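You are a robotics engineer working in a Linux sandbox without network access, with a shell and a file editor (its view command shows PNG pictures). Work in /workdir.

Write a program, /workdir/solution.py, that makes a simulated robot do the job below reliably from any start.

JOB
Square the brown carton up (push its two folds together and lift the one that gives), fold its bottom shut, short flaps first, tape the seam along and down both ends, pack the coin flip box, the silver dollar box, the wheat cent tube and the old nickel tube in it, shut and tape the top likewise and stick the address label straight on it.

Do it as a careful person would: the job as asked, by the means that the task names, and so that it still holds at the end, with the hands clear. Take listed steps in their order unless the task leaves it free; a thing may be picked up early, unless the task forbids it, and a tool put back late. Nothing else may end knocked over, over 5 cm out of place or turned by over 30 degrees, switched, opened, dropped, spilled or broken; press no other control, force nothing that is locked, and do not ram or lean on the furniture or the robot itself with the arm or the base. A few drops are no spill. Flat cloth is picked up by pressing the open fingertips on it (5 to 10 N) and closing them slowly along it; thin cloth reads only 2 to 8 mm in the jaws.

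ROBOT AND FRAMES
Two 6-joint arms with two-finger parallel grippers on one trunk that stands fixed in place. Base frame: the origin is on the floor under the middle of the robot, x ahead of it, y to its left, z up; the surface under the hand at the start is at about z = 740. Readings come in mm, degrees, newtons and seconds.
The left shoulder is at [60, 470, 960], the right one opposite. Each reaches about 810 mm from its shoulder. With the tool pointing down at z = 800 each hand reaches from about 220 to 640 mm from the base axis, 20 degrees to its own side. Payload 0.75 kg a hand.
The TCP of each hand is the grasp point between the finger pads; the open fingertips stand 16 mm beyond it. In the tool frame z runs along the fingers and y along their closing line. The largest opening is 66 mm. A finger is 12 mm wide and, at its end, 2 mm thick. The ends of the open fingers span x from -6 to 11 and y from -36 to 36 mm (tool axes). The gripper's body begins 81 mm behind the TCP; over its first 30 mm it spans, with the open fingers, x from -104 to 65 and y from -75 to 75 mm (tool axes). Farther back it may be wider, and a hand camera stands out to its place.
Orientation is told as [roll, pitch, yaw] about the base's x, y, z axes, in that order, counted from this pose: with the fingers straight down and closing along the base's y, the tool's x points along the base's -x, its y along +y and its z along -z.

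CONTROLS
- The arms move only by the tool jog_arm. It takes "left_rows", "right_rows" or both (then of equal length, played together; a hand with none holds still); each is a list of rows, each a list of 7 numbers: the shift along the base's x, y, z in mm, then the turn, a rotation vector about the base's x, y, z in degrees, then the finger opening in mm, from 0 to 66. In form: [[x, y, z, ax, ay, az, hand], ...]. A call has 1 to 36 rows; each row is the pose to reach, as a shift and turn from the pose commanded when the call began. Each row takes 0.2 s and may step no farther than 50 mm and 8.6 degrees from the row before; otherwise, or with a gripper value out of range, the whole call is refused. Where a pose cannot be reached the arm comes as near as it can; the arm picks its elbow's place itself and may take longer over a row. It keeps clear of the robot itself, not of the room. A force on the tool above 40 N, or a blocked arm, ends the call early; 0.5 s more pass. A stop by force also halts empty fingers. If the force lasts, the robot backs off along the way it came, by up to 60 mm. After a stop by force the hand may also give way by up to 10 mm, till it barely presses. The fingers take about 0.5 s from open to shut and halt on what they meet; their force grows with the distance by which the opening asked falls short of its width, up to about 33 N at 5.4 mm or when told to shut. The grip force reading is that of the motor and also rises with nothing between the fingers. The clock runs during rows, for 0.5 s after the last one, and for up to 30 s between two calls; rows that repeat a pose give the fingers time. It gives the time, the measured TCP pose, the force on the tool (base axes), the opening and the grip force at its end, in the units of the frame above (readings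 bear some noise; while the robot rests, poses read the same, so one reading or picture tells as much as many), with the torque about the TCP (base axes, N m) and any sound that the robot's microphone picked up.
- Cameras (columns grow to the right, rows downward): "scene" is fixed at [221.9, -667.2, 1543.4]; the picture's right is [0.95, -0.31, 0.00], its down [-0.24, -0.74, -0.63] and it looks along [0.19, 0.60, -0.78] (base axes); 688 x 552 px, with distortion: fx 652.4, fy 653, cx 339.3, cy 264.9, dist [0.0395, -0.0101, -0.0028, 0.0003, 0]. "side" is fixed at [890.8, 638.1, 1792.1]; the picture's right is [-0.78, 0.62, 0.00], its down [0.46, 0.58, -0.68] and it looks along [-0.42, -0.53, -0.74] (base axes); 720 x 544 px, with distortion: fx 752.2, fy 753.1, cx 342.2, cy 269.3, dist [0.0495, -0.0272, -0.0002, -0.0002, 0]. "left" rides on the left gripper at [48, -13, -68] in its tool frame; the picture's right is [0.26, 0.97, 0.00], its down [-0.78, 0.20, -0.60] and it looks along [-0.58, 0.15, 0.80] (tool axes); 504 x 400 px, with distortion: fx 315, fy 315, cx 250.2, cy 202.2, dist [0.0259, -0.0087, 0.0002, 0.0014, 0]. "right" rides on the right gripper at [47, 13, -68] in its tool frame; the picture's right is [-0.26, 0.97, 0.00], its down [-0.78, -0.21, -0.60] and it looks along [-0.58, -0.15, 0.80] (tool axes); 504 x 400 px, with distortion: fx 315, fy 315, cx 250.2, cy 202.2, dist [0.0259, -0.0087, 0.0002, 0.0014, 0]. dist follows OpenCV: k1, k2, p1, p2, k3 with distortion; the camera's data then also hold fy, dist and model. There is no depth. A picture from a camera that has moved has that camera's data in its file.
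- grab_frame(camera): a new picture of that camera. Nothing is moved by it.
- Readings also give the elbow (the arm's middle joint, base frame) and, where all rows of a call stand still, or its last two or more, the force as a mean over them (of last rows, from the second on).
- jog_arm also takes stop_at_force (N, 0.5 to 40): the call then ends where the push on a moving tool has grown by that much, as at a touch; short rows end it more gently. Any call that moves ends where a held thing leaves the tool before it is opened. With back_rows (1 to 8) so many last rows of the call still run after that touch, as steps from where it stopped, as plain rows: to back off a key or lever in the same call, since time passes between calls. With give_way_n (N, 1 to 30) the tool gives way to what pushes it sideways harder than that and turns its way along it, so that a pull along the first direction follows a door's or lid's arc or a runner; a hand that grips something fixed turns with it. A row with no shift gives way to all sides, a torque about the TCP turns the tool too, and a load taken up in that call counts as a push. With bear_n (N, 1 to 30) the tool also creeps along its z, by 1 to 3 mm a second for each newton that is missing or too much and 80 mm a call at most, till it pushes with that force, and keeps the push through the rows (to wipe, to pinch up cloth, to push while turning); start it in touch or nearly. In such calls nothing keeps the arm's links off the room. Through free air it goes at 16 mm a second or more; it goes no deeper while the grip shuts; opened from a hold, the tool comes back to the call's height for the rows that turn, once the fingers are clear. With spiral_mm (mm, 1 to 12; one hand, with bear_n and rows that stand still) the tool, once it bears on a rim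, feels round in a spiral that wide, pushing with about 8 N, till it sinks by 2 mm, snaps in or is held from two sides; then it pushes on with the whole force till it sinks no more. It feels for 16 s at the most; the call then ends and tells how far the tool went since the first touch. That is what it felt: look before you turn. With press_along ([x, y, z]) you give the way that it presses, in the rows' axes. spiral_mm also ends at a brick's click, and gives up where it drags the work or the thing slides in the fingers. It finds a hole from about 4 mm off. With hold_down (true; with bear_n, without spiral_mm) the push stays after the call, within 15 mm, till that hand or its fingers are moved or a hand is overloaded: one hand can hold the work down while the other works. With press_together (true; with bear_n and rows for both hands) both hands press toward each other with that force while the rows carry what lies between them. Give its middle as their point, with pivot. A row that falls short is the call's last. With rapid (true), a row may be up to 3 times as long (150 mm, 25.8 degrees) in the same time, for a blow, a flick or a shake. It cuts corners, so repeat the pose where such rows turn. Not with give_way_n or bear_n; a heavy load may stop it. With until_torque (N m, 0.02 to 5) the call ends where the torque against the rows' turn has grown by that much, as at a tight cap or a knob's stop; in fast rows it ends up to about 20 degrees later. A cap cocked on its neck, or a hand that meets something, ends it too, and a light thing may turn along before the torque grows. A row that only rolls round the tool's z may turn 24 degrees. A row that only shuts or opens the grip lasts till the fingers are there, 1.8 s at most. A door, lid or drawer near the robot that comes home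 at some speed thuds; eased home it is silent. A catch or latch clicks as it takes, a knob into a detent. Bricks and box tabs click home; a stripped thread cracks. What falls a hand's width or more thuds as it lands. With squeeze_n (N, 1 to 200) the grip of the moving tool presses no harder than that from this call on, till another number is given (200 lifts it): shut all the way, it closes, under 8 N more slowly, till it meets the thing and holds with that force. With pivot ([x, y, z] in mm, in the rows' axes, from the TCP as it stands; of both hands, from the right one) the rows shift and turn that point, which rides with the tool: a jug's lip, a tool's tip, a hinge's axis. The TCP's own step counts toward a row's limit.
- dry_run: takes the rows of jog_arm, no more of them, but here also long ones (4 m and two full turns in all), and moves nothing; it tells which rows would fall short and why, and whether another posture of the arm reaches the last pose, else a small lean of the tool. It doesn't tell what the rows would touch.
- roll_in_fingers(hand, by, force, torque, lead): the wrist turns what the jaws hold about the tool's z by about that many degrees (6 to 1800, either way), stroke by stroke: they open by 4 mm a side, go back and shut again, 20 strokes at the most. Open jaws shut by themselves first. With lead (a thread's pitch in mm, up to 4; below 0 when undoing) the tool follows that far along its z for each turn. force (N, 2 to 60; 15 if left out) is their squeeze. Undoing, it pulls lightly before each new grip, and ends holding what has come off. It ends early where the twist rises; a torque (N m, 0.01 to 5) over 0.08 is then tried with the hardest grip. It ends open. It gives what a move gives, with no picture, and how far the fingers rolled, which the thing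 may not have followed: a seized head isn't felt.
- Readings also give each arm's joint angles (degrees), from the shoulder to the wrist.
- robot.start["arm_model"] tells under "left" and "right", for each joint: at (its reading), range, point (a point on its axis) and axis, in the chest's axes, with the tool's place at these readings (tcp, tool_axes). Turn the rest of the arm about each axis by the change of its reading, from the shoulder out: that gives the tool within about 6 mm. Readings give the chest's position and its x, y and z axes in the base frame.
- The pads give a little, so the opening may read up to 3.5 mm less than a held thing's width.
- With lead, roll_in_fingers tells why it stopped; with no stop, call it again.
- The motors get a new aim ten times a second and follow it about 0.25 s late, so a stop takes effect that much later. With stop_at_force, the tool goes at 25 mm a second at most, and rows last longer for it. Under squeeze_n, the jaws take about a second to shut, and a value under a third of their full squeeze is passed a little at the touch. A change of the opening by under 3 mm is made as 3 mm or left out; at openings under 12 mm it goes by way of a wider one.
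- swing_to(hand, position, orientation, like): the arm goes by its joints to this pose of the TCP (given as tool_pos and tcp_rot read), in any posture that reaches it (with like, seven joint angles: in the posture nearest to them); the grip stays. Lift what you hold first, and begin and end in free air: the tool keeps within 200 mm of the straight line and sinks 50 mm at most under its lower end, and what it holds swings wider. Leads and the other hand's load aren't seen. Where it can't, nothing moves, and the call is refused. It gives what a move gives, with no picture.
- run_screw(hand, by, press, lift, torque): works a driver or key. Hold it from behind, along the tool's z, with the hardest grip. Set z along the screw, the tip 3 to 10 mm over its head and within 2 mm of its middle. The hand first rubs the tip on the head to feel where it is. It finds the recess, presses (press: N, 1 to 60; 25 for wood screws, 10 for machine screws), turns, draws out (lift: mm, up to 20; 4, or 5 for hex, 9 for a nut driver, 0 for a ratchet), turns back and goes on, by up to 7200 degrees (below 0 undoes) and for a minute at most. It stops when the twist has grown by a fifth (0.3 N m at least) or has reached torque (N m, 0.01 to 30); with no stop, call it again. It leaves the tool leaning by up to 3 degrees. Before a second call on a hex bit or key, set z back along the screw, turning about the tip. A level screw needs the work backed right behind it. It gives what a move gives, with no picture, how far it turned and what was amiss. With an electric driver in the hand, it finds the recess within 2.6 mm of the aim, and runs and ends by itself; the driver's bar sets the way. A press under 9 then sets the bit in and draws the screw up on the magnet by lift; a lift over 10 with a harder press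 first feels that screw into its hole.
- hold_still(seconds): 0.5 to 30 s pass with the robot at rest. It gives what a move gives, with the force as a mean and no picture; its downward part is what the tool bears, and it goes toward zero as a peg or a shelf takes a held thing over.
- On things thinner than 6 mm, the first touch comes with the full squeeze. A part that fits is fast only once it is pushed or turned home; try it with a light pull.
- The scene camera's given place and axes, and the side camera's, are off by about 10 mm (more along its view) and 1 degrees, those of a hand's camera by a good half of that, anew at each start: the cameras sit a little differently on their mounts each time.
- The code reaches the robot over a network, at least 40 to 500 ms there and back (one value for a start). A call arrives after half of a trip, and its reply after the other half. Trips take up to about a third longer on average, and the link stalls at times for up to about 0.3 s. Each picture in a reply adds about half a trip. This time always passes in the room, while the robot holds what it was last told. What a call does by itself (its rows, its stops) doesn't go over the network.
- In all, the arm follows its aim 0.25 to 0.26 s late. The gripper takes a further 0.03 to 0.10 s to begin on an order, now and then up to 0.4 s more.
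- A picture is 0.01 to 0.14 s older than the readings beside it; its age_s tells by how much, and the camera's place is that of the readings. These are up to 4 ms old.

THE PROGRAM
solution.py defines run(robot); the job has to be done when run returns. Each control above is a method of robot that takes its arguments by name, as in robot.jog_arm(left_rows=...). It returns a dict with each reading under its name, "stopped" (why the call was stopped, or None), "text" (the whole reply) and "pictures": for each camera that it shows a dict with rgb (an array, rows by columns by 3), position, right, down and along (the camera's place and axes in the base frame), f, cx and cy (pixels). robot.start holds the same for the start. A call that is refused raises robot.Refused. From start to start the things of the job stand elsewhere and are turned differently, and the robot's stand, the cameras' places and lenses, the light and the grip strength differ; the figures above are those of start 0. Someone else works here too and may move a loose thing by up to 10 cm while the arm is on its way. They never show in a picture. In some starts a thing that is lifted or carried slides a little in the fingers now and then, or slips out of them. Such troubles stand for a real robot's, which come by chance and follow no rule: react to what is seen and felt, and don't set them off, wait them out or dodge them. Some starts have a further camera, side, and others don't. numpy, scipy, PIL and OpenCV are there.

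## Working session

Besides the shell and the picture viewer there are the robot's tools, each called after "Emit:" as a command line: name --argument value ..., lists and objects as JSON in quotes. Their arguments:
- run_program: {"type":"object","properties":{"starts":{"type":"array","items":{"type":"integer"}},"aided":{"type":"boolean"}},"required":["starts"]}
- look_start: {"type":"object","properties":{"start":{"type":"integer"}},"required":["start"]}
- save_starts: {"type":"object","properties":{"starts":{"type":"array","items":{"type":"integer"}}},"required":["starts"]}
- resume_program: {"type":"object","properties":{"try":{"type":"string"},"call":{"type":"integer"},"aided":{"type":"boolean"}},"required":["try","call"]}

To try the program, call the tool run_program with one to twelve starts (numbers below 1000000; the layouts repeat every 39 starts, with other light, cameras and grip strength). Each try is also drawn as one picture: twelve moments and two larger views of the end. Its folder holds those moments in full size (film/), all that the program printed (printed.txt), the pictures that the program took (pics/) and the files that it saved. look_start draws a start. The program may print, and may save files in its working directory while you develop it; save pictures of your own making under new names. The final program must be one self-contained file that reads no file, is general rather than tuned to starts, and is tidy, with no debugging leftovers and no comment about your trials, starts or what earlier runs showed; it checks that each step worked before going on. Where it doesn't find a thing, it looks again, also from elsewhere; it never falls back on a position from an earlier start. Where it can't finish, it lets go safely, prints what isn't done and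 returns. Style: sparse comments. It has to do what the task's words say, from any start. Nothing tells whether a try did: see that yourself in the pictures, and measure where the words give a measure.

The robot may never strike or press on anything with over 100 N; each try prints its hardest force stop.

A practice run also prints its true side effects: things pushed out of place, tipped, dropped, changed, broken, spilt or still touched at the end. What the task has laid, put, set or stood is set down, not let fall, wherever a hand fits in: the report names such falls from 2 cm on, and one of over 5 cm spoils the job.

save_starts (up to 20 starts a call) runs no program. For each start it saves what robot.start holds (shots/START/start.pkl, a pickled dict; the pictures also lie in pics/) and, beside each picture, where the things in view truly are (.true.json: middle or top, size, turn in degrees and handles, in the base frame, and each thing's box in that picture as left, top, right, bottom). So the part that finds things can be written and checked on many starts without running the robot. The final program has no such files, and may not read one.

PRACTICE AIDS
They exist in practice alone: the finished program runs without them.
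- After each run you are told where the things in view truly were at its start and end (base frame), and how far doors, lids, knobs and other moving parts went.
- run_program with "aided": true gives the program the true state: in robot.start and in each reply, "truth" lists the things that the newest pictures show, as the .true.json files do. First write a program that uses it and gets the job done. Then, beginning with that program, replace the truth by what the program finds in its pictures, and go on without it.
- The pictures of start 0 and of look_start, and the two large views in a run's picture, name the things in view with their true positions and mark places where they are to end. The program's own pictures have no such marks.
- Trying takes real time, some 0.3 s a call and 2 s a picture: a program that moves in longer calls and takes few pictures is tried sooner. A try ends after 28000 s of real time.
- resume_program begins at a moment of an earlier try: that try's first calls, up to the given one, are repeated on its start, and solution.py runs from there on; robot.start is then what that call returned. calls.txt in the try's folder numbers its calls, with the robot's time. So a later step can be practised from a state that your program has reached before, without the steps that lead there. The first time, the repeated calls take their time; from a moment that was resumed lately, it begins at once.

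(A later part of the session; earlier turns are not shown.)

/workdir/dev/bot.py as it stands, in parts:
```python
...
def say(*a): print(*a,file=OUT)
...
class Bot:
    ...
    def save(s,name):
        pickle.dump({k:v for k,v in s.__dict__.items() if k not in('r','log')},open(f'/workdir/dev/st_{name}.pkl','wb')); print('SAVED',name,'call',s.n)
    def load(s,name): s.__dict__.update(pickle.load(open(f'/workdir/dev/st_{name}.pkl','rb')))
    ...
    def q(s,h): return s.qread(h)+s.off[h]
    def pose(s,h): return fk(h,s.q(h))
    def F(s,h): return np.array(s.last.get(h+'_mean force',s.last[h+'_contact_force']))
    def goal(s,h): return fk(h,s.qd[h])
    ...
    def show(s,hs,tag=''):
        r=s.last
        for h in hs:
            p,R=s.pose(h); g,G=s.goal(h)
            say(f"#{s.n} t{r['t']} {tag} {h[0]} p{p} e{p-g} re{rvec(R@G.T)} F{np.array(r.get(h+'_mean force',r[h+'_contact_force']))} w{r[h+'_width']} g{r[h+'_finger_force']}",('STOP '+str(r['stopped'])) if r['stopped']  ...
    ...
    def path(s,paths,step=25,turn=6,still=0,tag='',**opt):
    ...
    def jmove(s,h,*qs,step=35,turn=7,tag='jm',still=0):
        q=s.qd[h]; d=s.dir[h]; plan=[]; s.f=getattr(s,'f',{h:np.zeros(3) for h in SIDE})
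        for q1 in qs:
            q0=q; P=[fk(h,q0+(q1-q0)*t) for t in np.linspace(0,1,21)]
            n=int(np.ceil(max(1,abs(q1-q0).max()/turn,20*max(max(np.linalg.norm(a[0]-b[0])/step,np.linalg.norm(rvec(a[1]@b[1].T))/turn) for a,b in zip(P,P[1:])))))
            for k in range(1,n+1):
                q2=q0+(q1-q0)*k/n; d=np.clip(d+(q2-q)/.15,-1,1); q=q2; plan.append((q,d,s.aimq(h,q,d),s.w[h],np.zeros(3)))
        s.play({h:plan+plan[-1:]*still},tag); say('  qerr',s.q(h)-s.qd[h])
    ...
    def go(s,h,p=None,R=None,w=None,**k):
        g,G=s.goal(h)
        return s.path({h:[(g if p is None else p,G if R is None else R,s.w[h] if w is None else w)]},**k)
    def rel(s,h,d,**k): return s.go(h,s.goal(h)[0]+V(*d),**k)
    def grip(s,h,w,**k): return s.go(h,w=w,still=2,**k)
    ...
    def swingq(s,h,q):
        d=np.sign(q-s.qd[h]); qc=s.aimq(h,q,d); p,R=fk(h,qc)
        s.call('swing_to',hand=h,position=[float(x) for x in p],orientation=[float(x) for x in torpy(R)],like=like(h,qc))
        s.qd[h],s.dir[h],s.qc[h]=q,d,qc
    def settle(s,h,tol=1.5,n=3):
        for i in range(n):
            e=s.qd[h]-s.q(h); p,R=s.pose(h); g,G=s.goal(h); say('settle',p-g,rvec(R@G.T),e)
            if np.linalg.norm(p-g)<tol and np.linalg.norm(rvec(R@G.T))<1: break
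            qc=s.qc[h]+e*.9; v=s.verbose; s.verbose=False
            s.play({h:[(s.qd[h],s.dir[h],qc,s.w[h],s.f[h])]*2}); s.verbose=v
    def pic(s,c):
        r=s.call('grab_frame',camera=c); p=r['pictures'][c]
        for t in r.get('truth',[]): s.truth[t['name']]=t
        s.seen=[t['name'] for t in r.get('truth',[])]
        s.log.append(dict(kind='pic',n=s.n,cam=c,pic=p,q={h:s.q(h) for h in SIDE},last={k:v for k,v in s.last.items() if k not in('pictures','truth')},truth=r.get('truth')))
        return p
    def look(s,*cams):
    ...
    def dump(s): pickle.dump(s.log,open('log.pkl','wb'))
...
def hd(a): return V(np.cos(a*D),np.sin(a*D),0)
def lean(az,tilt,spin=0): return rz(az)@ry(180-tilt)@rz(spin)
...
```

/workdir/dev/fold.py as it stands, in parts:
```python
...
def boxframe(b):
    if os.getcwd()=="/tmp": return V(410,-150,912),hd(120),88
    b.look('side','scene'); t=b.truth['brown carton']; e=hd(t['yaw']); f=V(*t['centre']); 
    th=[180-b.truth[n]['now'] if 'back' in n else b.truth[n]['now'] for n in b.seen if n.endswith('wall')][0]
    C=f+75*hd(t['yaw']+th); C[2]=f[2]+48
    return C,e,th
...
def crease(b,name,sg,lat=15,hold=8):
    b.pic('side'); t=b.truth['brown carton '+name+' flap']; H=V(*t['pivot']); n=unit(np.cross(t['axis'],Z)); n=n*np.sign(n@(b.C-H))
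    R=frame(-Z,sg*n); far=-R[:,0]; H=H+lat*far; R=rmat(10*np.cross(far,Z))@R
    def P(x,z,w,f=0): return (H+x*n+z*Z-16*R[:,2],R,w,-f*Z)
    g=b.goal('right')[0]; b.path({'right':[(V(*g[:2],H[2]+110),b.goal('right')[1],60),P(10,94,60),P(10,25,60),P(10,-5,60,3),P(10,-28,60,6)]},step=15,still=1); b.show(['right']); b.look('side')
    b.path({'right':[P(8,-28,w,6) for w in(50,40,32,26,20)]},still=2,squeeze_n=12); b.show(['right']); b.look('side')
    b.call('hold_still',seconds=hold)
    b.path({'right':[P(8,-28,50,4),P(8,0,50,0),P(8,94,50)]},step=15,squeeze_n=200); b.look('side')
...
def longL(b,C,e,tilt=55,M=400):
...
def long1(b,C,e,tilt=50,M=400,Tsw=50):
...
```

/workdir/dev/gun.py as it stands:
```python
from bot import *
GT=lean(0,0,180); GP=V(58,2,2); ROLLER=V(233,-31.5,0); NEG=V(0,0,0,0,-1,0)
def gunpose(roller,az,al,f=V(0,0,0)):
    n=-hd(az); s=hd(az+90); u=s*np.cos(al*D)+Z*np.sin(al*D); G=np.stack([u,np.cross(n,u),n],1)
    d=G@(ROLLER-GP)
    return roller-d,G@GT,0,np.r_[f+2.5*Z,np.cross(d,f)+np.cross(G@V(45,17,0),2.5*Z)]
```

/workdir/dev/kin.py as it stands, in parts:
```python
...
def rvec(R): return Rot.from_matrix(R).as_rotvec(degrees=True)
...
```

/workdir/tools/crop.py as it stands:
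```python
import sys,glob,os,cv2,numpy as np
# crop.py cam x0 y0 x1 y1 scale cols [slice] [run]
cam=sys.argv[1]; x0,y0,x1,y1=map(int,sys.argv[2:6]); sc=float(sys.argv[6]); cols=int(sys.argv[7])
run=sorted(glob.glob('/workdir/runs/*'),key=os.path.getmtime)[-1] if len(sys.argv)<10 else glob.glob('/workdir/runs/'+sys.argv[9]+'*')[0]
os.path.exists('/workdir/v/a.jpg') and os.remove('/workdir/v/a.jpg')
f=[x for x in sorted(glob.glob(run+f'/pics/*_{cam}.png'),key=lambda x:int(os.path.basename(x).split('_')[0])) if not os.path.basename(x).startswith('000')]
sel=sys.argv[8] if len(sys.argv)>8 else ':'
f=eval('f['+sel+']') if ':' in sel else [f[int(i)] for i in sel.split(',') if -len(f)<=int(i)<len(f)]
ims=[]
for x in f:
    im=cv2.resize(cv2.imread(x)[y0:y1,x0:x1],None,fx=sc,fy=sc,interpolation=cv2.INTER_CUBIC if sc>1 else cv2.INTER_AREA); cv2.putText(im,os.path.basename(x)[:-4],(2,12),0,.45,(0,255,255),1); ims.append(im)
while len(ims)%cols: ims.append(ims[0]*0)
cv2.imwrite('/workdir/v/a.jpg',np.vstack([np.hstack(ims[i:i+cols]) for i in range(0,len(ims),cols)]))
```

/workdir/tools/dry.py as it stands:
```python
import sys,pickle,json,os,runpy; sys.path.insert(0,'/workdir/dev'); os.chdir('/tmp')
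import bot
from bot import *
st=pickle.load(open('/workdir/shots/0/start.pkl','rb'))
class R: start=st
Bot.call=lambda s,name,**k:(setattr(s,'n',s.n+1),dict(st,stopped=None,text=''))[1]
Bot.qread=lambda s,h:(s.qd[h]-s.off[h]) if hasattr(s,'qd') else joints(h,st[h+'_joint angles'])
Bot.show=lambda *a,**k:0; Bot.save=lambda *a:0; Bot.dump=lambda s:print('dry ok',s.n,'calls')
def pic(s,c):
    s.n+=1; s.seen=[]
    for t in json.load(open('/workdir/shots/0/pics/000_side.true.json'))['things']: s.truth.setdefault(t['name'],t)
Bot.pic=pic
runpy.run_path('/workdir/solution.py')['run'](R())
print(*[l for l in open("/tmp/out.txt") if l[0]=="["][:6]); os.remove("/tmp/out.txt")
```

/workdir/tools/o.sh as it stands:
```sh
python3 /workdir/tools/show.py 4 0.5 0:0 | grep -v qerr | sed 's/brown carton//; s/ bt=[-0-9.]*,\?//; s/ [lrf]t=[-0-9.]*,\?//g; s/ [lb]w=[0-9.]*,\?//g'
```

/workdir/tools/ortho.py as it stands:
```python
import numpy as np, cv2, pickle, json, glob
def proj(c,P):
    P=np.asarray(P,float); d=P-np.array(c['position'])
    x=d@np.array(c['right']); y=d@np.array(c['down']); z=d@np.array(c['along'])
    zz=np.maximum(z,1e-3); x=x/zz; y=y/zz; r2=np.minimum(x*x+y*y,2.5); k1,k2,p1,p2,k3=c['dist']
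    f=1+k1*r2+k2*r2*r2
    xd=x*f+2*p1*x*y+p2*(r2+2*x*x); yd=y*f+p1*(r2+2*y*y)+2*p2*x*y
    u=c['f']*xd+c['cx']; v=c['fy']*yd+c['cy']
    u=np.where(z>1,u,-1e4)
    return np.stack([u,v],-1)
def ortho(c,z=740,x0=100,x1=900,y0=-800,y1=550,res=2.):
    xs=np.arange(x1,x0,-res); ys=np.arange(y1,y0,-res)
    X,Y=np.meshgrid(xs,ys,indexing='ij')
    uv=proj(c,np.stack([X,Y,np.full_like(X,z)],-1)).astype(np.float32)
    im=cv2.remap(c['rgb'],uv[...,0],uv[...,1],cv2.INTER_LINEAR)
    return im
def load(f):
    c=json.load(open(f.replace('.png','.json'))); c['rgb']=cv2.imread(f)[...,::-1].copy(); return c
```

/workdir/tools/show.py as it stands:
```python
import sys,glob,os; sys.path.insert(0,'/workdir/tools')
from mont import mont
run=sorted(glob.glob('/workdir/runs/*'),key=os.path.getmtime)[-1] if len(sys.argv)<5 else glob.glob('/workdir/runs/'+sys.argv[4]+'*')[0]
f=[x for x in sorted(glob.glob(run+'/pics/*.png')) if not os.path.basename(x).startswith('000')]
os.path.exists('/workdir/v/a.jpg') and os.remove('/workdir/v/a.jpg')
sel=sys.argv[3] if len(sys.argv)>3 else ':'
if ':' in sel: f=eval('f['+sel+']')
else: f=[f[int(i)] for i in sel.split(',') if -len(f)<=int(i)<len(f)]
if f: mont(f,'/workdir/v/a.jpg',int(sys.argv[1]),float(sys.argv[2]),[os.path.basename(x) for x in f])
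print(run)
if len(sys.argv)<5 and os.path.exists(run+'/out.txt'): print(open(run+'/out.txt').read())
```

```bash
cd /workdir; cat > solution.py <<'E'
import sys; sys.path.insert(0,'/workdir/dev')
from fold import *
def run(robot):
    b=Bot(robot,0); b.load('r'); b.last=robot.start; b.verbose=False
    b.C=V(432,-154,838)
    crease(b,'right top',-1)
    crease(b,'left top',1)
    b.go('right',V(370,-280,1020)); b.save('r1')
    C,e=V(431.5,-155.5,840),hd(123)
    long1(b,C,e,tilt=40)
    longL(b,C,e,tilt=40); b.pic('scene')
    b.save('r2')
    b.dump()
E
sed -i "s/^sh //" tools/o.sh; echo 'cat $(ls -dt /workdir/runs/* | head -1)/out.txt | grep -v qerr | sed "s/brown carton//" | cut -c1-220' > tools/o2.sh
```

```text
(no output)
```

Emit:
resume_program --try "060_start0" --call 356 --aided true

```text
start 0: the program ran to its end; ended at 693 s after 43 calls; force stops 0; side effects: swap carton back top is still touched; swap carton front top is still touched; picture: runs/061_start0/film.png
truly, at the start (base frame, mm): brown carton middle [442.0, -169.0, 742.0], turned -94.0 degrees; coin flip box middle [390.0, 138.0, 768.0], turned -101.0 degrees; brown carton inside top [400.0, -166.0, 818.0], turned -94.0 degrees; silver dollar box middle [300.0, 156.0, 761.0], turned -101.0 degrees; wheat cent tube middle [376.0, 288.0, 762.0], turned -101.0 degrees; old nickel tube middle [364.0, 229.0, 762.0], turned -101.0 degrees; address label middle [564.0, 96.0, 815.0], turned -111.0 degrees; goods board middle [360.0, 207.0, 744.0], turned -101.0 degrees; brown carton left bottom flap middle [362.0, -129.0, 748.0], turned to 0.0 degrees (shut 90.0, open 0.0); brown carton front bottom flap middle [356.0, -164.0, 742.0], turned to 0.0 degrees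 (shut 90.0, open 0.0); brown carton left wall middle [444.0, -134.0, 748.0], turned to 2.0 degrees (shut 90.0, open 0.0); brown carton back bottom flap middle [347.0, -313.0, 751.0], turned to 0.0 degrees (shut 90.0, open 0.0); brown carton back wall middle [433.0, -319.0, 751.0], turned to 178.0 degrees (shut 90.0, open 0.0); label feeder middle [588.0, 87.0, 777.0], turned -111.0 degrees; brown carton left top flap middle [526.0, -139.0, 748.0], turned to 0.0 degrees (shut 90.0, open 0.0); brown carton right bottom flap middle [348.0, -349.0, 744.0], turned to -0.0 degrees (shut 90.0, open 0.0)
truly, at the end (base frame, mm): brown carton middle [370.0, -199.0, 790.0], turned 123.0 degrees; silver dollar box middle [464.0, -139.0, 796.0], turned 31.0 degrees; address label middle [564.0, 96.0, 815.0], turned -111.0 degrees; brown carton right top flap middle [394.0, -94.0, 834.0], turned to 90.5 degrees (shut 90.0, open 0.0); brown carton right wall middle [373.0, -62.0, 790.0], turned to 88.9 degrees (shut 90.0, open 0.0); brown carton back top flap middle [465.0, -134.0, 838.0], turned to 89.7 degrees (shut 90.0, open 0.0); brown carton front top flap middle [402.0, -178.0, 838.0], turned to 90.4 degrees (shut 90.0, open 0.0); brown carton back wall middle [497.0, -113.0, 790.0], turned to 91.1 degrees (shut 90.0, open 0.0); brown carton left top flap middle [473.0, -218.0, 834.0], turned to 90.4 degrees (shut 90.0, open 0.0); brown carton left wall middle [495.0, -250.0, 790.0], turned to 88.9 degrees (shut 90.0, open 0.0); label feeder middle [588.0, 87.0, 777.0], turned -111.0 degrees; goods board middle [360.0, 207.0, 744.0], turned -101.0 degrees; carton leaflet middle [716.0, -247.0, 873.0], turned -92.0 degrees; red tape gun middle [464.0, -576.0, 769.0],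 turned 16.0 degrees
truly, parts that move: brown carton left bottom flap turns from 90 (shut) to 0 (open) degrees: 0 at the start, 0 to 89.9 on the way, 89.7 at the end; brown carton front bottom flap turns from 90 (shut) to 0 (open) degrees: 0 at the start, 0 to 90.2 on the way, 90 at the end; brown carton left wall turns from 90 (shut) to 0 (open) degrees: 2 at the start, 2 to 88.9 on the way, 88.9 at the end; brown carton back bottom flap turns from 90 (shut) to 0 (open) degrees: 0 at the start, 0 to 0 on the way, 0 at the end; brown carton back wall turns from 90 (shut) to 0 (open) degrees: 178 at the start, 91.1 to 178 on the way, 91.1 at the end; brown carton left top flap turns from 90 (shut) to 0 (open) degrees: 0 at the start, -0.2 to 139.7 on the way, 90.4 at the end; brown carton right bottom flap turns from 90 (shut) to 0 (open) degrees: -0 at the start, -0 to 89.9 on the way, 89.7 at the end; brown carton front top flap turns from 90 (shut) to 0 (open) degrees: -0.4 at the start, -0.4 to 90.4 on the way, 90.4 at the end
SAVED r1 call 373
SAVED r2 call 399
```

```bash
cd /workdir; sh tools/o2.sh | sed 's/[a-z]b=[-0-9]*, //g'; python3 tools/crop.py side 150 80 550 400 0.9 4 -8:
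```

```text
#358 t615.6  r p[384.3 -64.1 818.5] e[-1.5 -1.1 -3.3] re[-0.2  0.2  0.2] F[1.7 0.9 4.8] w60.5 g0.7 
#359 LOOK [369, -200, 790] y123 t90, bt=0, bw=93, ft=-0, lt=65, lw=87, rt=129, rw=87
#360 t619.7  r p[384.6 -65.2 815.1] e[ 0.  -3.8 -6.7] re[-0.9  0.3 -0.1] F[-1.4 -3.1  2.9] w32.6 g9.7 
#361 LOOK [367, -198, 790] y123 t90, bt=0, bw=93, ft=-0, lt=65, lw=87, rt=140, rw=87
#364 LOOK [367, -197, 790] y123 t90, bt=0, bw=93, ft=-0, lt=65, lw=87, rt=84, rw=87
#366 t637.2  r p[ 493.3 -233.1  817.1] e[-1.9 -1.3 -4.7] re[-0.2  0.6 -0.2] F[-1.6 -0.3  5.3] w60.5 g0.6 
#367 LOOK [367, -197, 790] y123 t90, bt=0, bw=93, ft=-0, lt=130, lw=87, rt=84, rw=87
#368 t641.0  r p[ 492.5 -232.3  815.5] e[-3.8  1.  -6.2] re[0.1 0.8 0.1] F[-1.4  0.7  2.8] w31.6 g9.5 
#369 LOOK [369, -201, 790] y123 t90, bt=0, bw=93, ft=-0, lt=140, lw=87, rt=84, rw=87
#372 LOOK [369, -201, 790] y123 t90, bt=0, bw=93, ft=-0, lt=84, lw=87, rt=84, rw=87
pinch 2.4
#377 t664.3  l p[ 363.9 -104.2  880.9] e[0.3 0.  2.3] re[-0.1 -0.2  0.2] F[-4.   5.3  8.8] w2.4 g33.1 
#378 LOOK [369, -199, 790] y123 t90, bt=0, bw=91, ft=48, lt=88, lw=89, rt=86, rw=89
#381 t669.8  r p[ 415.8 -220.3  881.7] e[-0.9 -1.5 -3.8] re[-0.5  0.3 -0.3] F[-3.4 -2.9  8.8] w0.0 g25.4 
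#382 LOOK [369, -199, 790] y123 t90, bt=0, bw=91, ft=51, lt=88, lw=89, rt=86, rw=89
#384 LOOK [369, -199, 790] y123 t90, bt=0, bw=91, ft=52, lt=88, lw=89, rt=86, rw=89
#385 t674.8  r p[ 425.7 -214.1  855.5] e[-0.8 -1.7  0.4] re[-0.2  0.1  0.1] F[-5.5 -4.  17.9] w0.0 g25.9 
#386 LOOK [369, -199, 790] y123 t90, bt=0, bw=91, ft=90, lt=90, lw=89, rt=90, rw=89
pinch 2.4
#390 t684.0  l p[411.8 -79.3 874.3] e[ 0.8  0.2 -1.3] re[ 0.   0.  -0.1] F[-0.8  2.6 11.5] w2.4 g32.9 
#391 LOOK [370, -199, 790] y123 t90, bt=57, bw=91, ft=90, lt=90, lw=89, rt=90, rw=89
#392 t686.7  l p[404.8 -81.  870.1] e[ 7.8  7.5 -0.2] re[ 0.9 -0.4  0.4] F[ 2.2 -3.1  6.8] w49.0 g2.4 
#393 LOOK [370, -199, 790] y123 t90, bt=55, bw=91, ft=90, lt=90, lw=89, rt=90, rw=89
#394 t689.1  l p[402.3 -83.1 858.5] e[7.7 6.9 0. ] re[ 0.4 -0.2  0.5] F[-1.6  5.4 14.8] w48.6 g0.6 
#395 LOOK [370, -199, 790] y123 t90, bt=89, bw=91, ft=90, lt=90, lw=89, rt=90, rw=89
#397 t692.3  l p[402.2 -83.1 858.3] e[ 7.6  6.9 -0.2] re[ 0.3 -0.1  0.6] F[-4.  11.4 25.3] w48.6 g0.8 
#398 LOOK [370, -199, 790] y123 t90, bt=90, bw=91, ft=90, lt=90, lw=89, rt=90, rw=89
```

View /workdir/v/a.jpg

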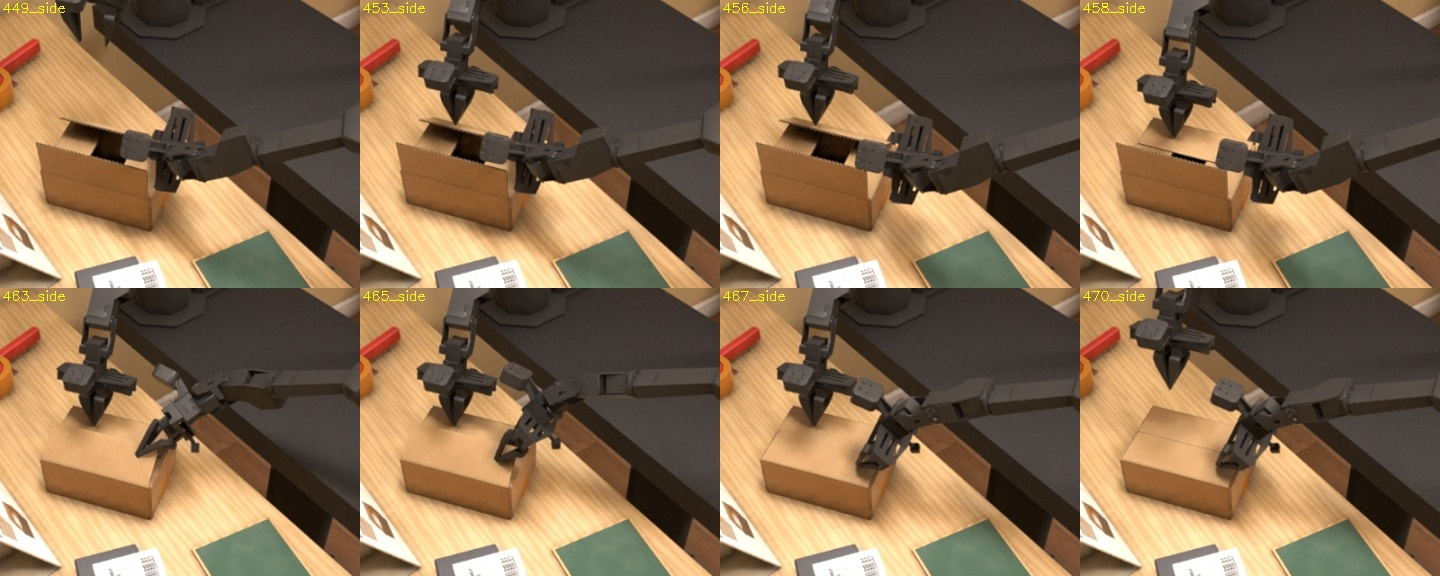

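```bash
cd /workdir; cat > solution.py <<'E'
import sys; sys.path.insert(0,'/workdir/dev')
from gun import *
TIP=V(-5,0,16)
def run(robot):
    b=Bot(robot,0); b.load('r2'); b.last=robot.start; b.verbose=False
    C=V(433.5,-156,840); e=hd(123); a=33
    R=rz(16)@GT; p=V(380,-622,769)+rz(16)@V(53,0,0)
    b.jmove('right',ik('right',p+250*Z,R)); b.path({'right':[(p+50*Z,R,50),(p,R)]},still=2); b.settle('right'); b.grip('right',0)
    b.path({'right':[(p+3*Z,R,0,3*Z),(p+300*Z,R,0,3*Z)]},step=20); b.look('side','right')
    def G(s,z,al,f=V(0,0,0)): return gunpose(C+s*e+z*Z,a,al,f)
    def st(P,*cams):
        b.path({'right':P},step=6,turn=3,still=2); p,R=b.pose('right'); r=p+R@GT.T@(ROLLER-GP)-C
        say('roller',V(r@e,r@hd(a),r[2]),'F',V(b.F('right')@e,b.F('right')[2]),'re',rvec(R@b.goal('right')[1].T),b.q('right')); cams and b.look(*cams)
    b.jmove('right',V(-15,-25,115,-30,15,110)); b.swingq('right',V(-15,-25,115,-30,-15,110))
    b.jmove('right',ik('right',*G(-200,60,-55)[:2],NEG))
    b.path({'right':[G(-160,-50,-55)]},still=2); b.look('side','right')
    for f in(0,6): st([G(-126,-50,-55,f*e)])
    st([G(-126,-15,-55,6*e),G(-126,0,-55,4*e+2*Z)],'side')
    st([G(-126,12,-55,2*e+2*Z),G(-124,26,-58),G(-106,26,-65)])
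    for f in(0,6): st([G(-106,14,-65,-f*Z)])
    st([G(-60,14,-68,-6*Z+2*e),G(20,14,-70,-6*Z+2*e)],'side')
    p,R=b.goal('left'); R2=lean(262,42); T=C+55*e+58*hd(a)-R2@V(7,0,16)
    b.path({'left':[(p,R,50),(p+25*Z+15*e,R,30),(T+35*Z+20*e,R2,20),(T+10*Z,R2,20),(T,R2,20,-18*Z)]},step=12,still=2); b.show(['left']); b.look('side')
    st([G(60,14,-85,-6*Z),G(100,14,-105,-6*Z)],'side')
    st([G(108,14,-110,-5*Z),G(118,16,-115,-2*Z),G(132,12,-125),G(132,-5,-135)],'side')
    for f in(0,6): st([G(126,-8,-135,-f*e)])
    st([G(126,-55,-135,-6*e)],'side','scene')
    b.path({'right':[G(128,-55,-128,-4*e),G(170,-50,-130),G(190,10,-120),G(160,90,-100),G(-60,90,-70)]},step=12)
    p,R=b.goal('left'); b.path({'left':[(p,R,20),(p+60*Z,R,20),(p+V(-40,150,160),R,0)]})
    b.jmove('right',V(-15,-25,115,-30,-15,110)); b.swingq('right',V(-15,-25,115,-30,15,110))
    R=rz(16)@GT; p=V(380,-622,769)+rz(16)@V(53,0,2)
    b.jmove('right',ik('right',p+200*Z,R)); b.path({'right':[(p+20*Z,R,0,2.5*Z),(p,R,0)]},still=2); b.go('right',w=50,still=3); b.rel('right',(0,0,200)); b.look('side','scene'); b.grip('right',0)
    b.save('r3')
    b.dump()
E
python3 tools/dry.py
```

```text
dry ok 443 calls
```

Emit:
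resume_program --try "061_start0" --call 399 --aided true

```text
start 0: the program ran to its end; ended at 795 s after 44 calls; force stops 0; side effects: none; picture: runs/062_start0/film.png
truly, at the start (base frame, mm): brown carton middle [442.0, -169.0, 742.0], turned -94.0 degrees; coin flip box middle [390.0, 138.0, 768.0], turned -101.0 degrees; brown carton inside top [400.0, -166.0, 818.0], turned -94.0 degrees; silver dollar box middle [300.0, 156.0, 761.0], turned -101.0 degrees; wheat cent tube middle [376.0, 288.0, 762.0], turned -101.0 degrees; old nickel tube middle [364.0, 229.0, 762.0], turned -101.0 degrees; address label middle [564.0, 96.0, 815.0], turned -111.0 degrees; goods board middle [360.0, 207.0, 744.0], turned -101.0 degrees; brown carton left bottom flap middle [362.0, -129.0, 748.0], turned to 0.0 degrees (shut 90.0, open 0.0); brown carton front bottom flap middle [356.0, -164.0, 742.0], turned to 0.0 degrees (shut 90.0, open 0.0); brown carton left wall middle [444.0, -134.0, 748.0], turned to 2.0 degrees (shut 90.0, open 0.0); brown carton back bottom flap middle [347.0, -313.0, 751.0], turned to 0.0 degrees (shut 90.0, open 0.0); brown carton back wall middle [433.0, -319.0, 751.0], turned to 178.0 degrees (shut 90.0, open 0.0); label feeder middle [588.0, 87.0, 777.0], turned -111.0 degrees; brown carton left top flap middle [526.0, -139.0, 748.0], turned to 0.0 degrees (shut 90.0, open 0.0); brown carton right bottom flap middle [348.0, -349.0, 744.0], turned to -0.0 degrees (shut 90.0, open 0.0)
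truly, at the end (base frame, mm): brown carton middle [371.0, -201.0, 790.0], turned 123.0 degrees; address label middle [564.0, 96.0, 815.0], turned -111.0 degrees; red tape gun middle [466.0, -578.0, 769.0], turned 16.0 degrees; brown carton right top flap middle [395.0, -96.0, 834.0], turned to 90.0 degrees (shut 90.0, open 0.0); brown carton right wall middle [374.0, -64.0, 790.0], turned to 88.7 degrees (shut 90.0, open 0.0); brown carton back top flap middle [466.0, -136.0, 838.0], turned to 90.3 degrees (shut 90.0, open 0.0); label feeder middle [588.0, 87.0, 777.0], turned -111.0 degrees; goods board middle [360.0, 207.0, 744.0], turned -101.0 degrees; brown carton back wall middle [499.0, -115.0, 790.0], turned to 91.3 degrees (shut 90.0, open 0.0); brown carton front top flap middle [403.0, -180.0, 838.0], turned to 90.3 degrees (shut 90.0, open 0.0); brown carton left top flap middle [474.0, -220.0, 834.0], turned to 90.0 degrees (shut 90.0, open 0.0); brown carton left wall middle [496.0, -252.0, 790.0], turned to 88.7 degrees (shut 90.0, open 0.0)
truly, parts that move: brown carton left bottom flap turns from 90 (shut) to 0 (open) degrees: 0 at the start, 0 to 89.7 on the way, 89.7 at the end; brown carton front bottom flap turns from 90 (shut) to 0 (open) degrees: 0 at the start, 0 to 90 on the way, 90 at the end; brown carton left wall turns from 90 (shut) to 0 (open) degrees: 2 at the start, 2 to 88.9 on the way, 88.7 at the end; brown carton back bottom flap turns from 90 (shut) to 0 (open) degrees: 0 at the start, 0 to 90 on the way, 90 at the end; brown carton back wall turns from 90 (shut) to 0 (open) degrees: 178 at the start, 91.1 to 178 on the way, 91.3 at the end; brown carton left top flap turns from 90 (shut) to 0 (open) degrees: 0 at the start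, 0 to 139.7 on the way, 90 at the end; brown carton right bottom flap turns from 90 (shut) to 0 (open) degrees: -0 at the start, -0 to 89.7 on the way, 89.7 at the end; brown carton right top flap turns from 90 (shut) to 0 (open) degrees: 65.9 at the start, 65.9 to 139.7 on the way, 90 at the end
SAVED r3 call 443
```

```bash
cd /workdir; sh tools/o2.sh | sed 's/[a-z][btw]=[-0-9]*,* *//g'; python3 tools/crop.py side 100 60 550 400 0.8 4 -8:
```

```text
settle [-0.4 -1.2  0.6] [ 0.1 -0.1 -0.4] [ 0.2  0.1 -0.1 -0.2  0.  -0.1]
#405 LOOK [370, -199, 790] y123 t90, red tape gun[463, -579, 1064] y17 t1 intool [-53.8   1.9   0.7] [ 39.3 -18.4   0.9]
#411 LOOK [370, -199, 790] y123 t90, red tape gun[589, -391, 877] y122 t91 intool [-59.6   3.2   3.4] [ 33.1 -15.6   5.2]
roller [-126.6   -2.2  -54.8] F [-2.7 -9.1] re [-0.6  0.4  0.1] [ -1.6  32.2 121.8 -37.7 -68.3  50.3]
#413 TEXT heard: rip
roller [-125.4   -1.8  -56.2] F [-7.1 -8.5] re [-1.5 -0.5  0.3] [ -1.1  32.  122.1 -37.4 -68.5  48.9]
#414 TEXT heard: snap, rip
roller [-125.3   -0.9   -6.1] F [-5.3 -9.4] re [-1.5 -0.8  0.8] [ -1.1  23.5 122.5 -40.1 -62.6  54.4]
#415 LOOK [370, -200, 790] y123 t90, red tape gun[569, -359, 925] y123 t91 intool [-59.8   4.    3.6] [ 33.7 -15.8   4.2]
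roller [-106.2   -0.8   22.5] F [-3.  -8.3] re [-0.   0.4  0.1] [  4.8  13.4 126.6 -35.3 -55.3  46.9]
roller [-107.    -0.7   13.6] F [-0.4 -1. ] re [-0.3 -0.1  0. ] [  4.8  14.8 127.1 -34.3 -57.   45.1]
#418 TEXT heard: rip
roller [-105.1   -1.6   11.5] F [-0.4  2. ] re [ 0.3  0.7 -0.2] [  4.9  15.1 127.3 -33.9 -57.1  45.5]
#419 TEXT heard: rip, rip, rip, rip
roller [28.7 -3.  12. ] F [-1.  -2.3] re [1.2 1.6 0.4] [ 31.1   8.9 135.1  -2.9 -53.4  23.6]
#420 LOOK [370, -200, 790] y123 t90, red tape gun[471, -215, 964] y124 t90 intool [-58.9   1.    2. ] [ 34.3 -16.3   2.2]
#421 t743.1  l p[452.8 -70.5 858.1] e[-0.1  2.3  1.5] re[0.2 0.5 0.1] F[-3.1  5.7 23.8] w20.4 g0.0 
#422 LOOK [370, -200, 790] y123 t90, red tape gun[470, -215, 964] y124 t90 intool [-59.8   0.9   1.7] [ 34.4 -16.7   2. ]
#423 TEXT heard: rip, rip, rip, rip
roller [94.4 -0.7 12.3] F [-2.6  3.1] re [-0.7 -0.2 -0.2] [ 64.1  11.2 123.7  40.9 -52.6 -43.4]
#424 LOOK [370, -200, 790] y123 t90, red tape gun[387, -87, 1001] y-56 t90 intool [-58.2  -0.4  -0.1] [ 35.  -17.6   0.7]
roller [133.3  -0.2  -8.9] F [-3.4 -2.3] re [ 1.1  0.7 -0.3] [ 78.8  28.4 107.2  55.5 -60.9 -78.9]
#426 LOOK [370, -200, 790] y123 t90, red tape gun[328, 4, 968] y-56 t90 intool [-57.4  -1.1  -1.2] [ 35.6 -18.9   0.5]
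roller [129.1  -1.2 -12.1] F [ 2.9 -4.9] re [ 0.7  0.6 -0.1] [ 78.6  28.4 108.1  54.7 -61.1 -78.2]
#428 TEXT heard: rip
roller [126.2  -0.2 -14.7] F [ 7.4 -4.9] re [ 1.3  1.1 -0.5] [ 78.   28.5 108.4  54.5 -61.2 -77.1]
#429 TEXT heard: rip, snap, rip, snap
roller [123.9  -0.4 -59.1] F [ 1.1 -0.3] re [ 1.   0.8 -0.6] [ 77.9  34.9 108.4  51.9 -65.1 -71.8]
#431 LOOK [371, -200, 790] y123 t90, red tape gun[334, -4, 916] y-57 t90 intool [-57.   -3.4   0.2] [ 37.4 -18.2   0.7]
#442 LOOK [371, -201, 790] y123 t90, red tape gun[466, -578, 769] y16 t0 intool [-51.9  -0.1 200.2] [ 41.3 -17.3 200.3]
```

View /workdir/v/a.jpg

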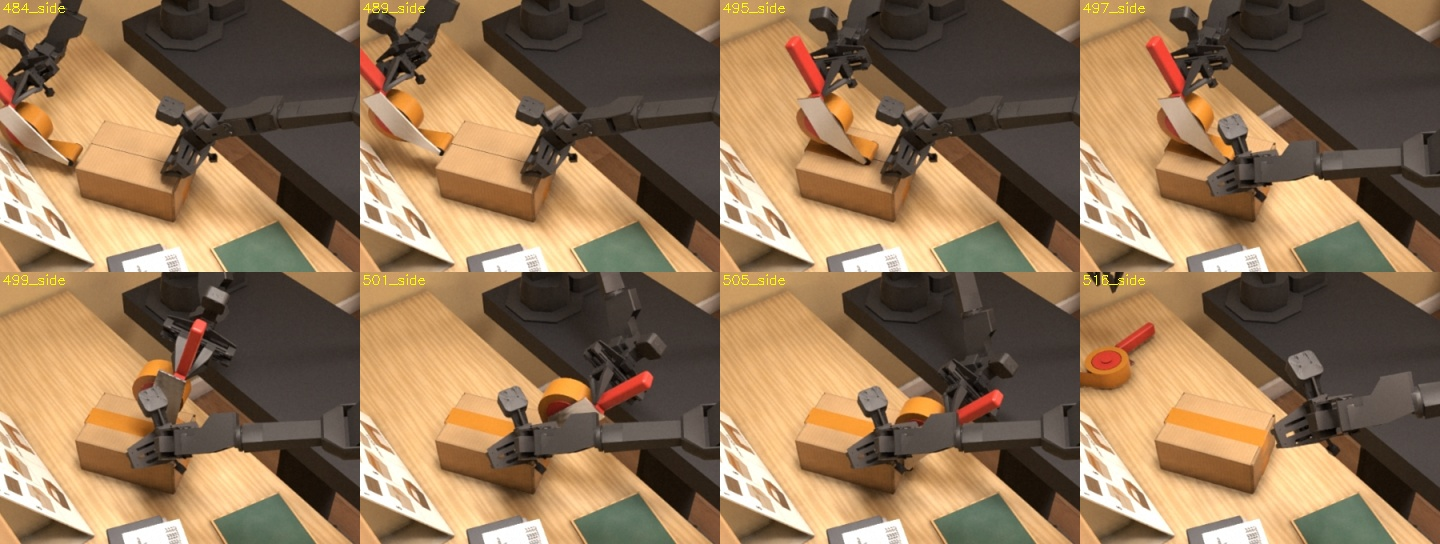

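```bash
cd /workdir; grep -n "heard" runs/0{48,49,50,51,52,53}_start0/out.txt | cut -c1-120; python3 tools/crop.py scene 250 150 600 450 1.6 2; cat tools/gunview.py | head -30
```

```text
import sys,pickle; sys.path[:0]=['/workdir/dev','/workdir/tools']
from kin import *
from ortho import *
log=[e for e in pickle.load(open('runs/016_start0/log.pkl','rb')) if e['kind']=='pic']
def truecam(e):
    c=dict(e['pic']); h=e['cam']; L=e['last']
    p0,R0=np.array(L[h+'_tool_pos']),rpy(L[h+'_tcp_rot']); p1,R1=fk(h,e['q'][h]); T=R1@R0.T
    c['position']=p1+T@(np.array(c['position'])-p0)
    for k in('right','down','along'): c[k]=T@np.array(c[k])
    return c
u=V(np.cos(16*D),np.sin(16*D),0); v=np.cross([0,0,1],u); H=V(379,-621,0)
outs=[]
for i,z,rng in((0,792,(-80,270,-50,100)),(1,792,(90,270,-50,70)),(1,742,(90,270,-50,70))):
    c=truecam(log[i]); res=.25 if i else .35
    U,W=np.meshgrid(np.arange(rng[0],rng[1],res),np.arange(rng[3],rng[2],-res))
    P=H+U[...,None]*u+W[...,None]*v+V(0,0,z); uv=proj(c,P).astype(np.float32)
    im=cv2.remap(c['rgb'],uv[...,0],uv[...,1],cv2.INTER_CUBIC)[...,::-1].copy()
    for x in range(rng[0]//20*20,rng[1],20):
        X=int((x-rng[0])/res); cv2.line(im,(X,0),(X,2000),(0,255,0),1); cv2.putText(im,str(x),(X+2,12),0,.4,(255,255,255))
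    for y in range(rng[2]//20*20,rng[3],20):
        Y=int((rng[3]-y)/res); cv2.line(im,(0,Y),(2000,Y),(0,255,0),1); cv2.putText(im,str(y),(2,Y-2),0,.4,(255,255,255))
    outs.append(im)
b=np.hstack(outs[1:]); a=np.zeros((outs[0].shape[0],b.shape[1],3),np.uint8); a[:,:outs[0].shape[1]]=outs[0]
z=cv2.resize(log[2]['pic']['rgb'][30:140,230:340,::-1],(428,428),interpolation=cv2.INTER_CUBIC); a[:428,-428:]=z
cv2.imwrite('v/a.jpg',np.vstack([a,b]))
```

View /workdir/v/a.jpg

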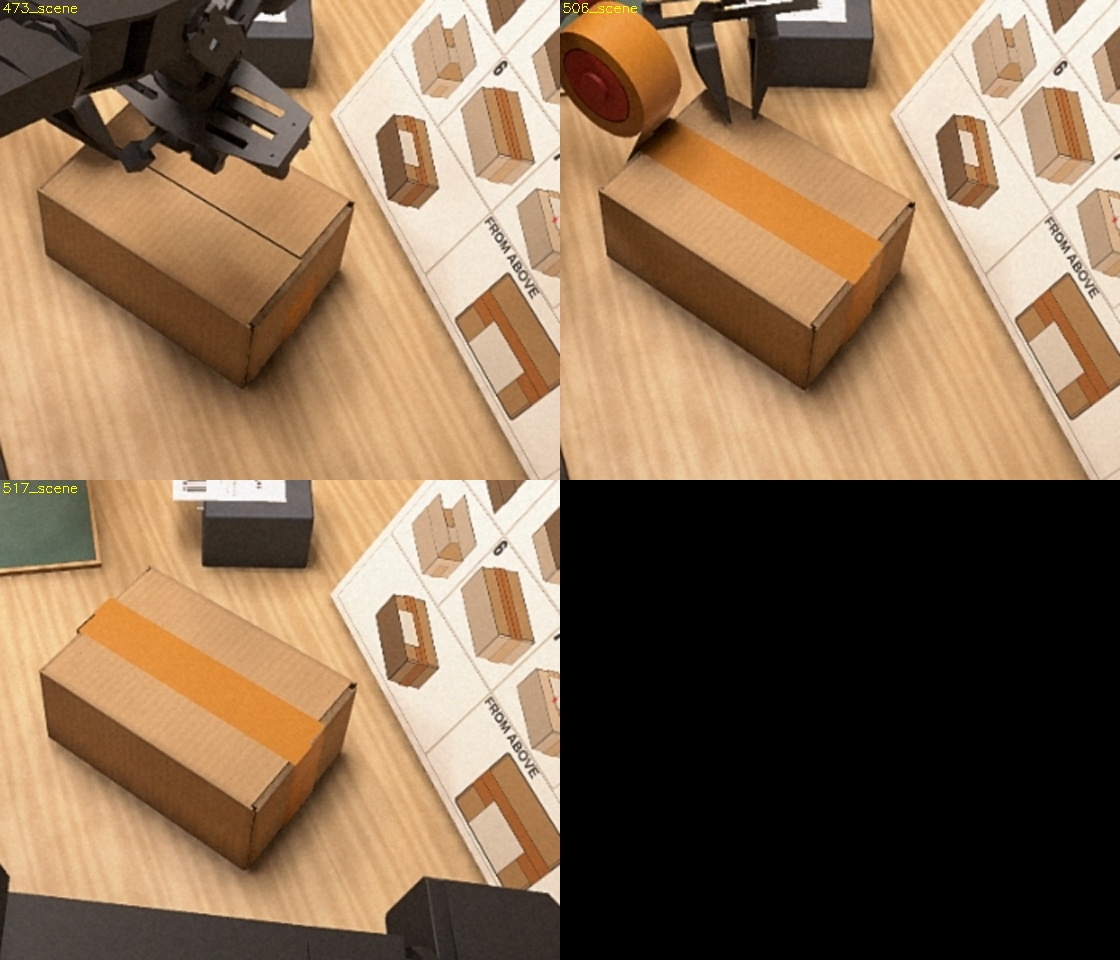

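```bash
cd /workdir; grep -l "snap" runs/*/*.txt | head; for r in 048 049 050 051 052 053; do echo == $r; cut -c1-150 runs/${r}_start0/out.txt | grep -v qerr | grep -v LOOK | head -14; done; tail -30 runs/062_start0/calls.txt | cut -c1-200
```

```text
runs/062_start0/out.txt
== 048
roller [-126.6   -0.6  -55.3] F [-3.5 -8.1] re [-0.5  0.1  0.1]
roller [-125.    -1.   -55.6] F [-4.7 -8.1] re [-0.6 -0.1  0.3]
roller [-124.3   -1.3  -56.2] F [-5.  -6.3] re [-0.9 -0.3  0.6]
roller [-123.7   -1.8  -20.8] F [-4.3 -9.2] re [-2.  -0.4  1.1]
roller [-118.7   -5.7   -0.2] F [-7.4 -2.1] re [-3.9 -0.6 -2.1]
roller [-64.5   8.7  15.1] F [-14.7  11.7] re [-10.1  -8.4  -5.5]
[-26.   70.2  16.1] (array([392. , -87.3, 929.4]), array([[-0.3,  0.8,  0.4],
       [ 0.5,  0.5, -0.6],
       [-0.8, -0. , -0.6]]))
== 049
roller [-127.3   -1.1  -54.8] F [-3.2 -7.5] re [-0.5  0.1  0.1]
roller [-126.6   -1.   -54.5] F [-5.5 -7.9] re [-0.8 -0.2  0. ]
roller [-125.4   -1.6  -55.5] F [-6.4 -7. ] re [-1.2 -0.4  0.4]
roller [-124.9   -0.8   -6.6] F [-3.4 -9.3] re [-1.5 -0.5  0.7]
roller [-107.7   -1.4   20.6] F [-3.  -6.3] re [-0.4  0.5 -0.1]
roller [-106.7   -0.6   13.5] F [-0.4 -0.7] re [ 0.  -0.1 -0.2]
roller [-104.6   -1.4   13.3] F [0.1 0.7] re [0.5 0.4 0. ]
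roller [-102.8   -2.9   12.1] F [0.  2.3] re [0.9 1.1 0.2]
roller [-50.5  -1.6  12.6] F [-2.1  0.4] re [1.6 1.8 0.3]
roller [29.2 -3.1 13.3] F [-1.  -0.6] re [1.7 1.7 0.4]
== 050
#213 t310.4  l p[443.7 -69.9 930.9] e[-0.6 -0.8  2. ] re[-0.3  0.5  0.1] F[-4.2  3.6 21.3] w20.4 g0.0 
roller [92.5  1.4 13.7] F [-3.4  3.7] re [-0.9 -0.7 -0.4]
roller [133.9  -1.3  -8.8] F [-4.2 -3.1] re [ 1.   0.9 -0.3]
roller [133.2  -2.2 -13.3] F [ 5.4 -5.8] re [1.2 1.1 0. ]
roller [132.2  -1.1 -15.3] F [ 7.5 -6.1] re [1.7 1.4 0. ]
roller [126.6  -0.3 -16.5] F [ 7.4 -6.4] re [ 1.8  1.7 -0.9]
roller [125.4   1.1 -58.1] F [ 5.8 -0.2] re [ 1.6  0.7 -0.6]
roller [131.2  -0.5 -55.7] F [10.7 -4.1] re [ 0.7  0.2 -0. ]
roller [139.2  -0.4 -51.2] F [ 9.9 -2.1] re [ 1.3 -0.   1. ]
roller [145.7   1.4 -43.8] F [10.4  1.9] re [ 2.5 -0.2  1.1]
roller [161.4  -1.4 -56.8] F [-3.9 -2.8] re [0.6 0.5 0.1]
== 051
roller [131.2  -0.4 -55.8] F [10.3 -3.9] re [ 0.7  0.2 -0. ]
roller [138.3  -0.1 -50.7] F [10.3 -1.3] re [ 1.2 -0.3  1. ]
roller [146.1   1.3 -44. ] F [10.8  1.1] re [ 2.3 -0.3  1.1]
roller [160.9  -0.9 -57. ] F [-3.9 -3.1] re [0.6 0.3 0.1]
roller [190.   -1.6 -25.7] F [ 0.7 -7.7] re [-0.1  0.7  0.2]
roller [221.4   0.3  53.6] F [ 1.4 -7.8] re [0.2 0.5 0. ]
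== 052
roller [150.7  -1.4 -56.8] F [-4.2 -2.5] re [ 0.6  0.4 -0.1]
roller [176.2  -1.  -43.4] F [-4.7 -2.8] re [ 0.8  0.6 -0.1]
roller [201.3  -1.7  12.9] F [ 1.5 -8.2] re [ 0.3  0.6 -0.3]
roller [162.4  -0.6  64.1] F [ 5.  -4.5] re [ 0.1  0.5 -0.2]
roller [-99.9  -1.7  67.6] F [ 1.9 -4.8] re [-0.2  0.1  0.3]
== 053
#233 t356.9  r p[ 429.3 -607.2  770.7] e[-0.7 -0.8 -0.3] re[-0.2 -0.1 -0.3] F[ 0.2 -0.2  0.6] w21.8 g33.0 
[141.5   0.6 115.1] [-143.1    0.3  115.5] [ 3.7 -0.6  1.9] [-0.9  0.5  1.6]
[111.8   1.  114.6] [-111.4   -0.1  114.8] [14.1 -0.2  1.9] [-10.5   1.7  -2.7]
[ 112.2 -108.6  114.1] [-110.5 -109.7  114.9] [14.6  0.9  2.6] [-10.1   0.4   2.5]
[111.3 -42.7 133.3] [-112.3  -43.1  134.8] [ 8.4 -0.2 -4. ] [-7.6 -3.6  1.1]
[110.8  25.9 123.4] [-113.    25.8  120.7] [14.  -1.5  1.9] [-7.5 -4.6  1.2]
[109.   75.4  82.2] [-113.8   81.    78.2] [14.8 -2.3  6.6] [-7.6 -5.6  4.1]
[109.5 -75.6  82. ] [-112.4  -73.7   78.8] [16.4  1.   7. ] [-9.9 -1.8  5.2]
[111.5 -27.4  93.3] [-110.7  -30.1   93.1] [ 7.7  0.1 -4. ] [-6.9 -3.4  1.3]
[111.   22.3  89.2] [-111.3   20.1   88.3] [13.4 -1.   2.2] [-7.4 -4.1  1.2]
[108.2  59.   63.7] [-113.6   61.6   59.2] [11.3 -1.3  3.8] [-7.7 -4.8  3.9]
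[110.6   0.3  61.8] [-110.8   -0.3   59.4] [14.2 -0.3  3.7] [-8.1 -3.4  3.1]
[162.2  -0.9 199.4] [-161.6   -1.   200.2] [-0.5  0.3 -2.7] [ 0.2  0.7 -2.6]
414 724.4 s jog_arm
415 724.5 s grab_frame
416 728.2 s jog_arm
417 729.6 s jog_arm
418 731.0 s jog_arm
419 736.9 s jog_arm
420 737.0 s grab_frame
421 743.1 s jog_arm
422 743.2 s grab_frame
423 750.7 s jog_arm
424 750.8 s grab_frame
425 756.9 s jog_arm
426 757.0 s grab_frame
427 758.5 s jog_arm
428 759.9 s jog_arm
429 762.6 s jog_arm
430 762.7 s grab_frame
431 762.9 s grab_frame
432 770.8 s jog_arm
433 774.2 s jog_arm
434 778.5 s jog_arm
435 781.3 s jog_arm
436 782.7 s swing_to
437 786.3 s jog_arm
438 789.2 s jog_arm
439 790.8 s jog_arm
440 793.0 s jog_arm
441 793.1 s grab_frame
442 793.3 s grab_frame
443 794.8 s jog_arm
```

```bash
cd /workdir; grep -c "TEXT" runs/0[3-6]*/out.txt | grep -v ":0"; grep -h "TEXT" runs/0[3-5]*/out.txt | head; ls -l --time-style=full-iso dev/bot.py runs/053_start0/out.txt runs/055_start0/out.txt; python3 - <<'E'
import pickle
for r in('049','050','053','062'):
    L=pickle.load(open(f'/workdir/runs/{r}_start0/log.pkl','rb'))
    print(r,[(e['n'],[ (k,v) for k,v in e['last'].items() if 'hear' in k or 'sound' in k]) for e in L if e['kind']=='pic'][:14])
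print(L[-1]['last'].keys())
E
```

```text
runs/062_start0/out.txt:7
-rw-r--r-- 1 agent agent 9005 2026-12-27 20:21:27.815395125 +0000 dev/bot.py
-rw-r--r-- 1 agent agent 2668 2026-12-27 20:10:31.974177237 +0000 runs/053_start0/out.txt
-rw-r--r-- 1 agent agent 1804 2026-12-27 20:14:35.590166297 +0000 runs/055_start0/out.txt
049 [(201, [('heard', 'rip')]), (203, []), (208, [('heard', 'rip, rip')]), (210, [('heard', 'rip, rip')]), (211, [('heard', 'rip, rip')]), (212, [('heard', 'rip, rip')])]
050 [(214, []), (215, []), (217, [('heard', 'rip, rip, rip')]), (219, [('heard', 'rip')]), (220, [('heard', 'rip')]), (225, [('heard', 'snap, rip, snap')]), (226, [('heard', 'snap, rip, snap')]), (228, []), (230, []), (232, []), (234, []), (235, [])]
053 [(236, []), (242, []), (244, []), (246, []), (248, []), (250, []), (252, []), (254, []), (256, []), (258, []), (260, []), (262, []), (264, [])]
062 [(404, []), (405, []), (410, []), (411, []), (415, [('heard', 'snap, rip')]), (420, [('heard', 'rip, rip, rip, rip')]), (422, []), (424, [('heard', 'rip, rip, rip, rip')]), (426, []), (430, [('heard', 'rip, snap, rip, snap')]), (431, [('heard', 'rip, snap, rip, snap')]), (441, []), (442, [])]Traceback (most recent call last):
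  File "<stdin>", line 5, in <module>
KeyError: 'last'
```

```bash
cd /workdir; python3 tools/gunview.py; python3 -c "
import cv2; a=cv2.imread('/workdir/v/a.jpg'); cv2.imwrite('/workdir/v/a.jpg',cv2.resize(a,None,fx=.8,fy=.8,interpolation=cv2.INTER_AREA))"
```

```text
(no output)
```

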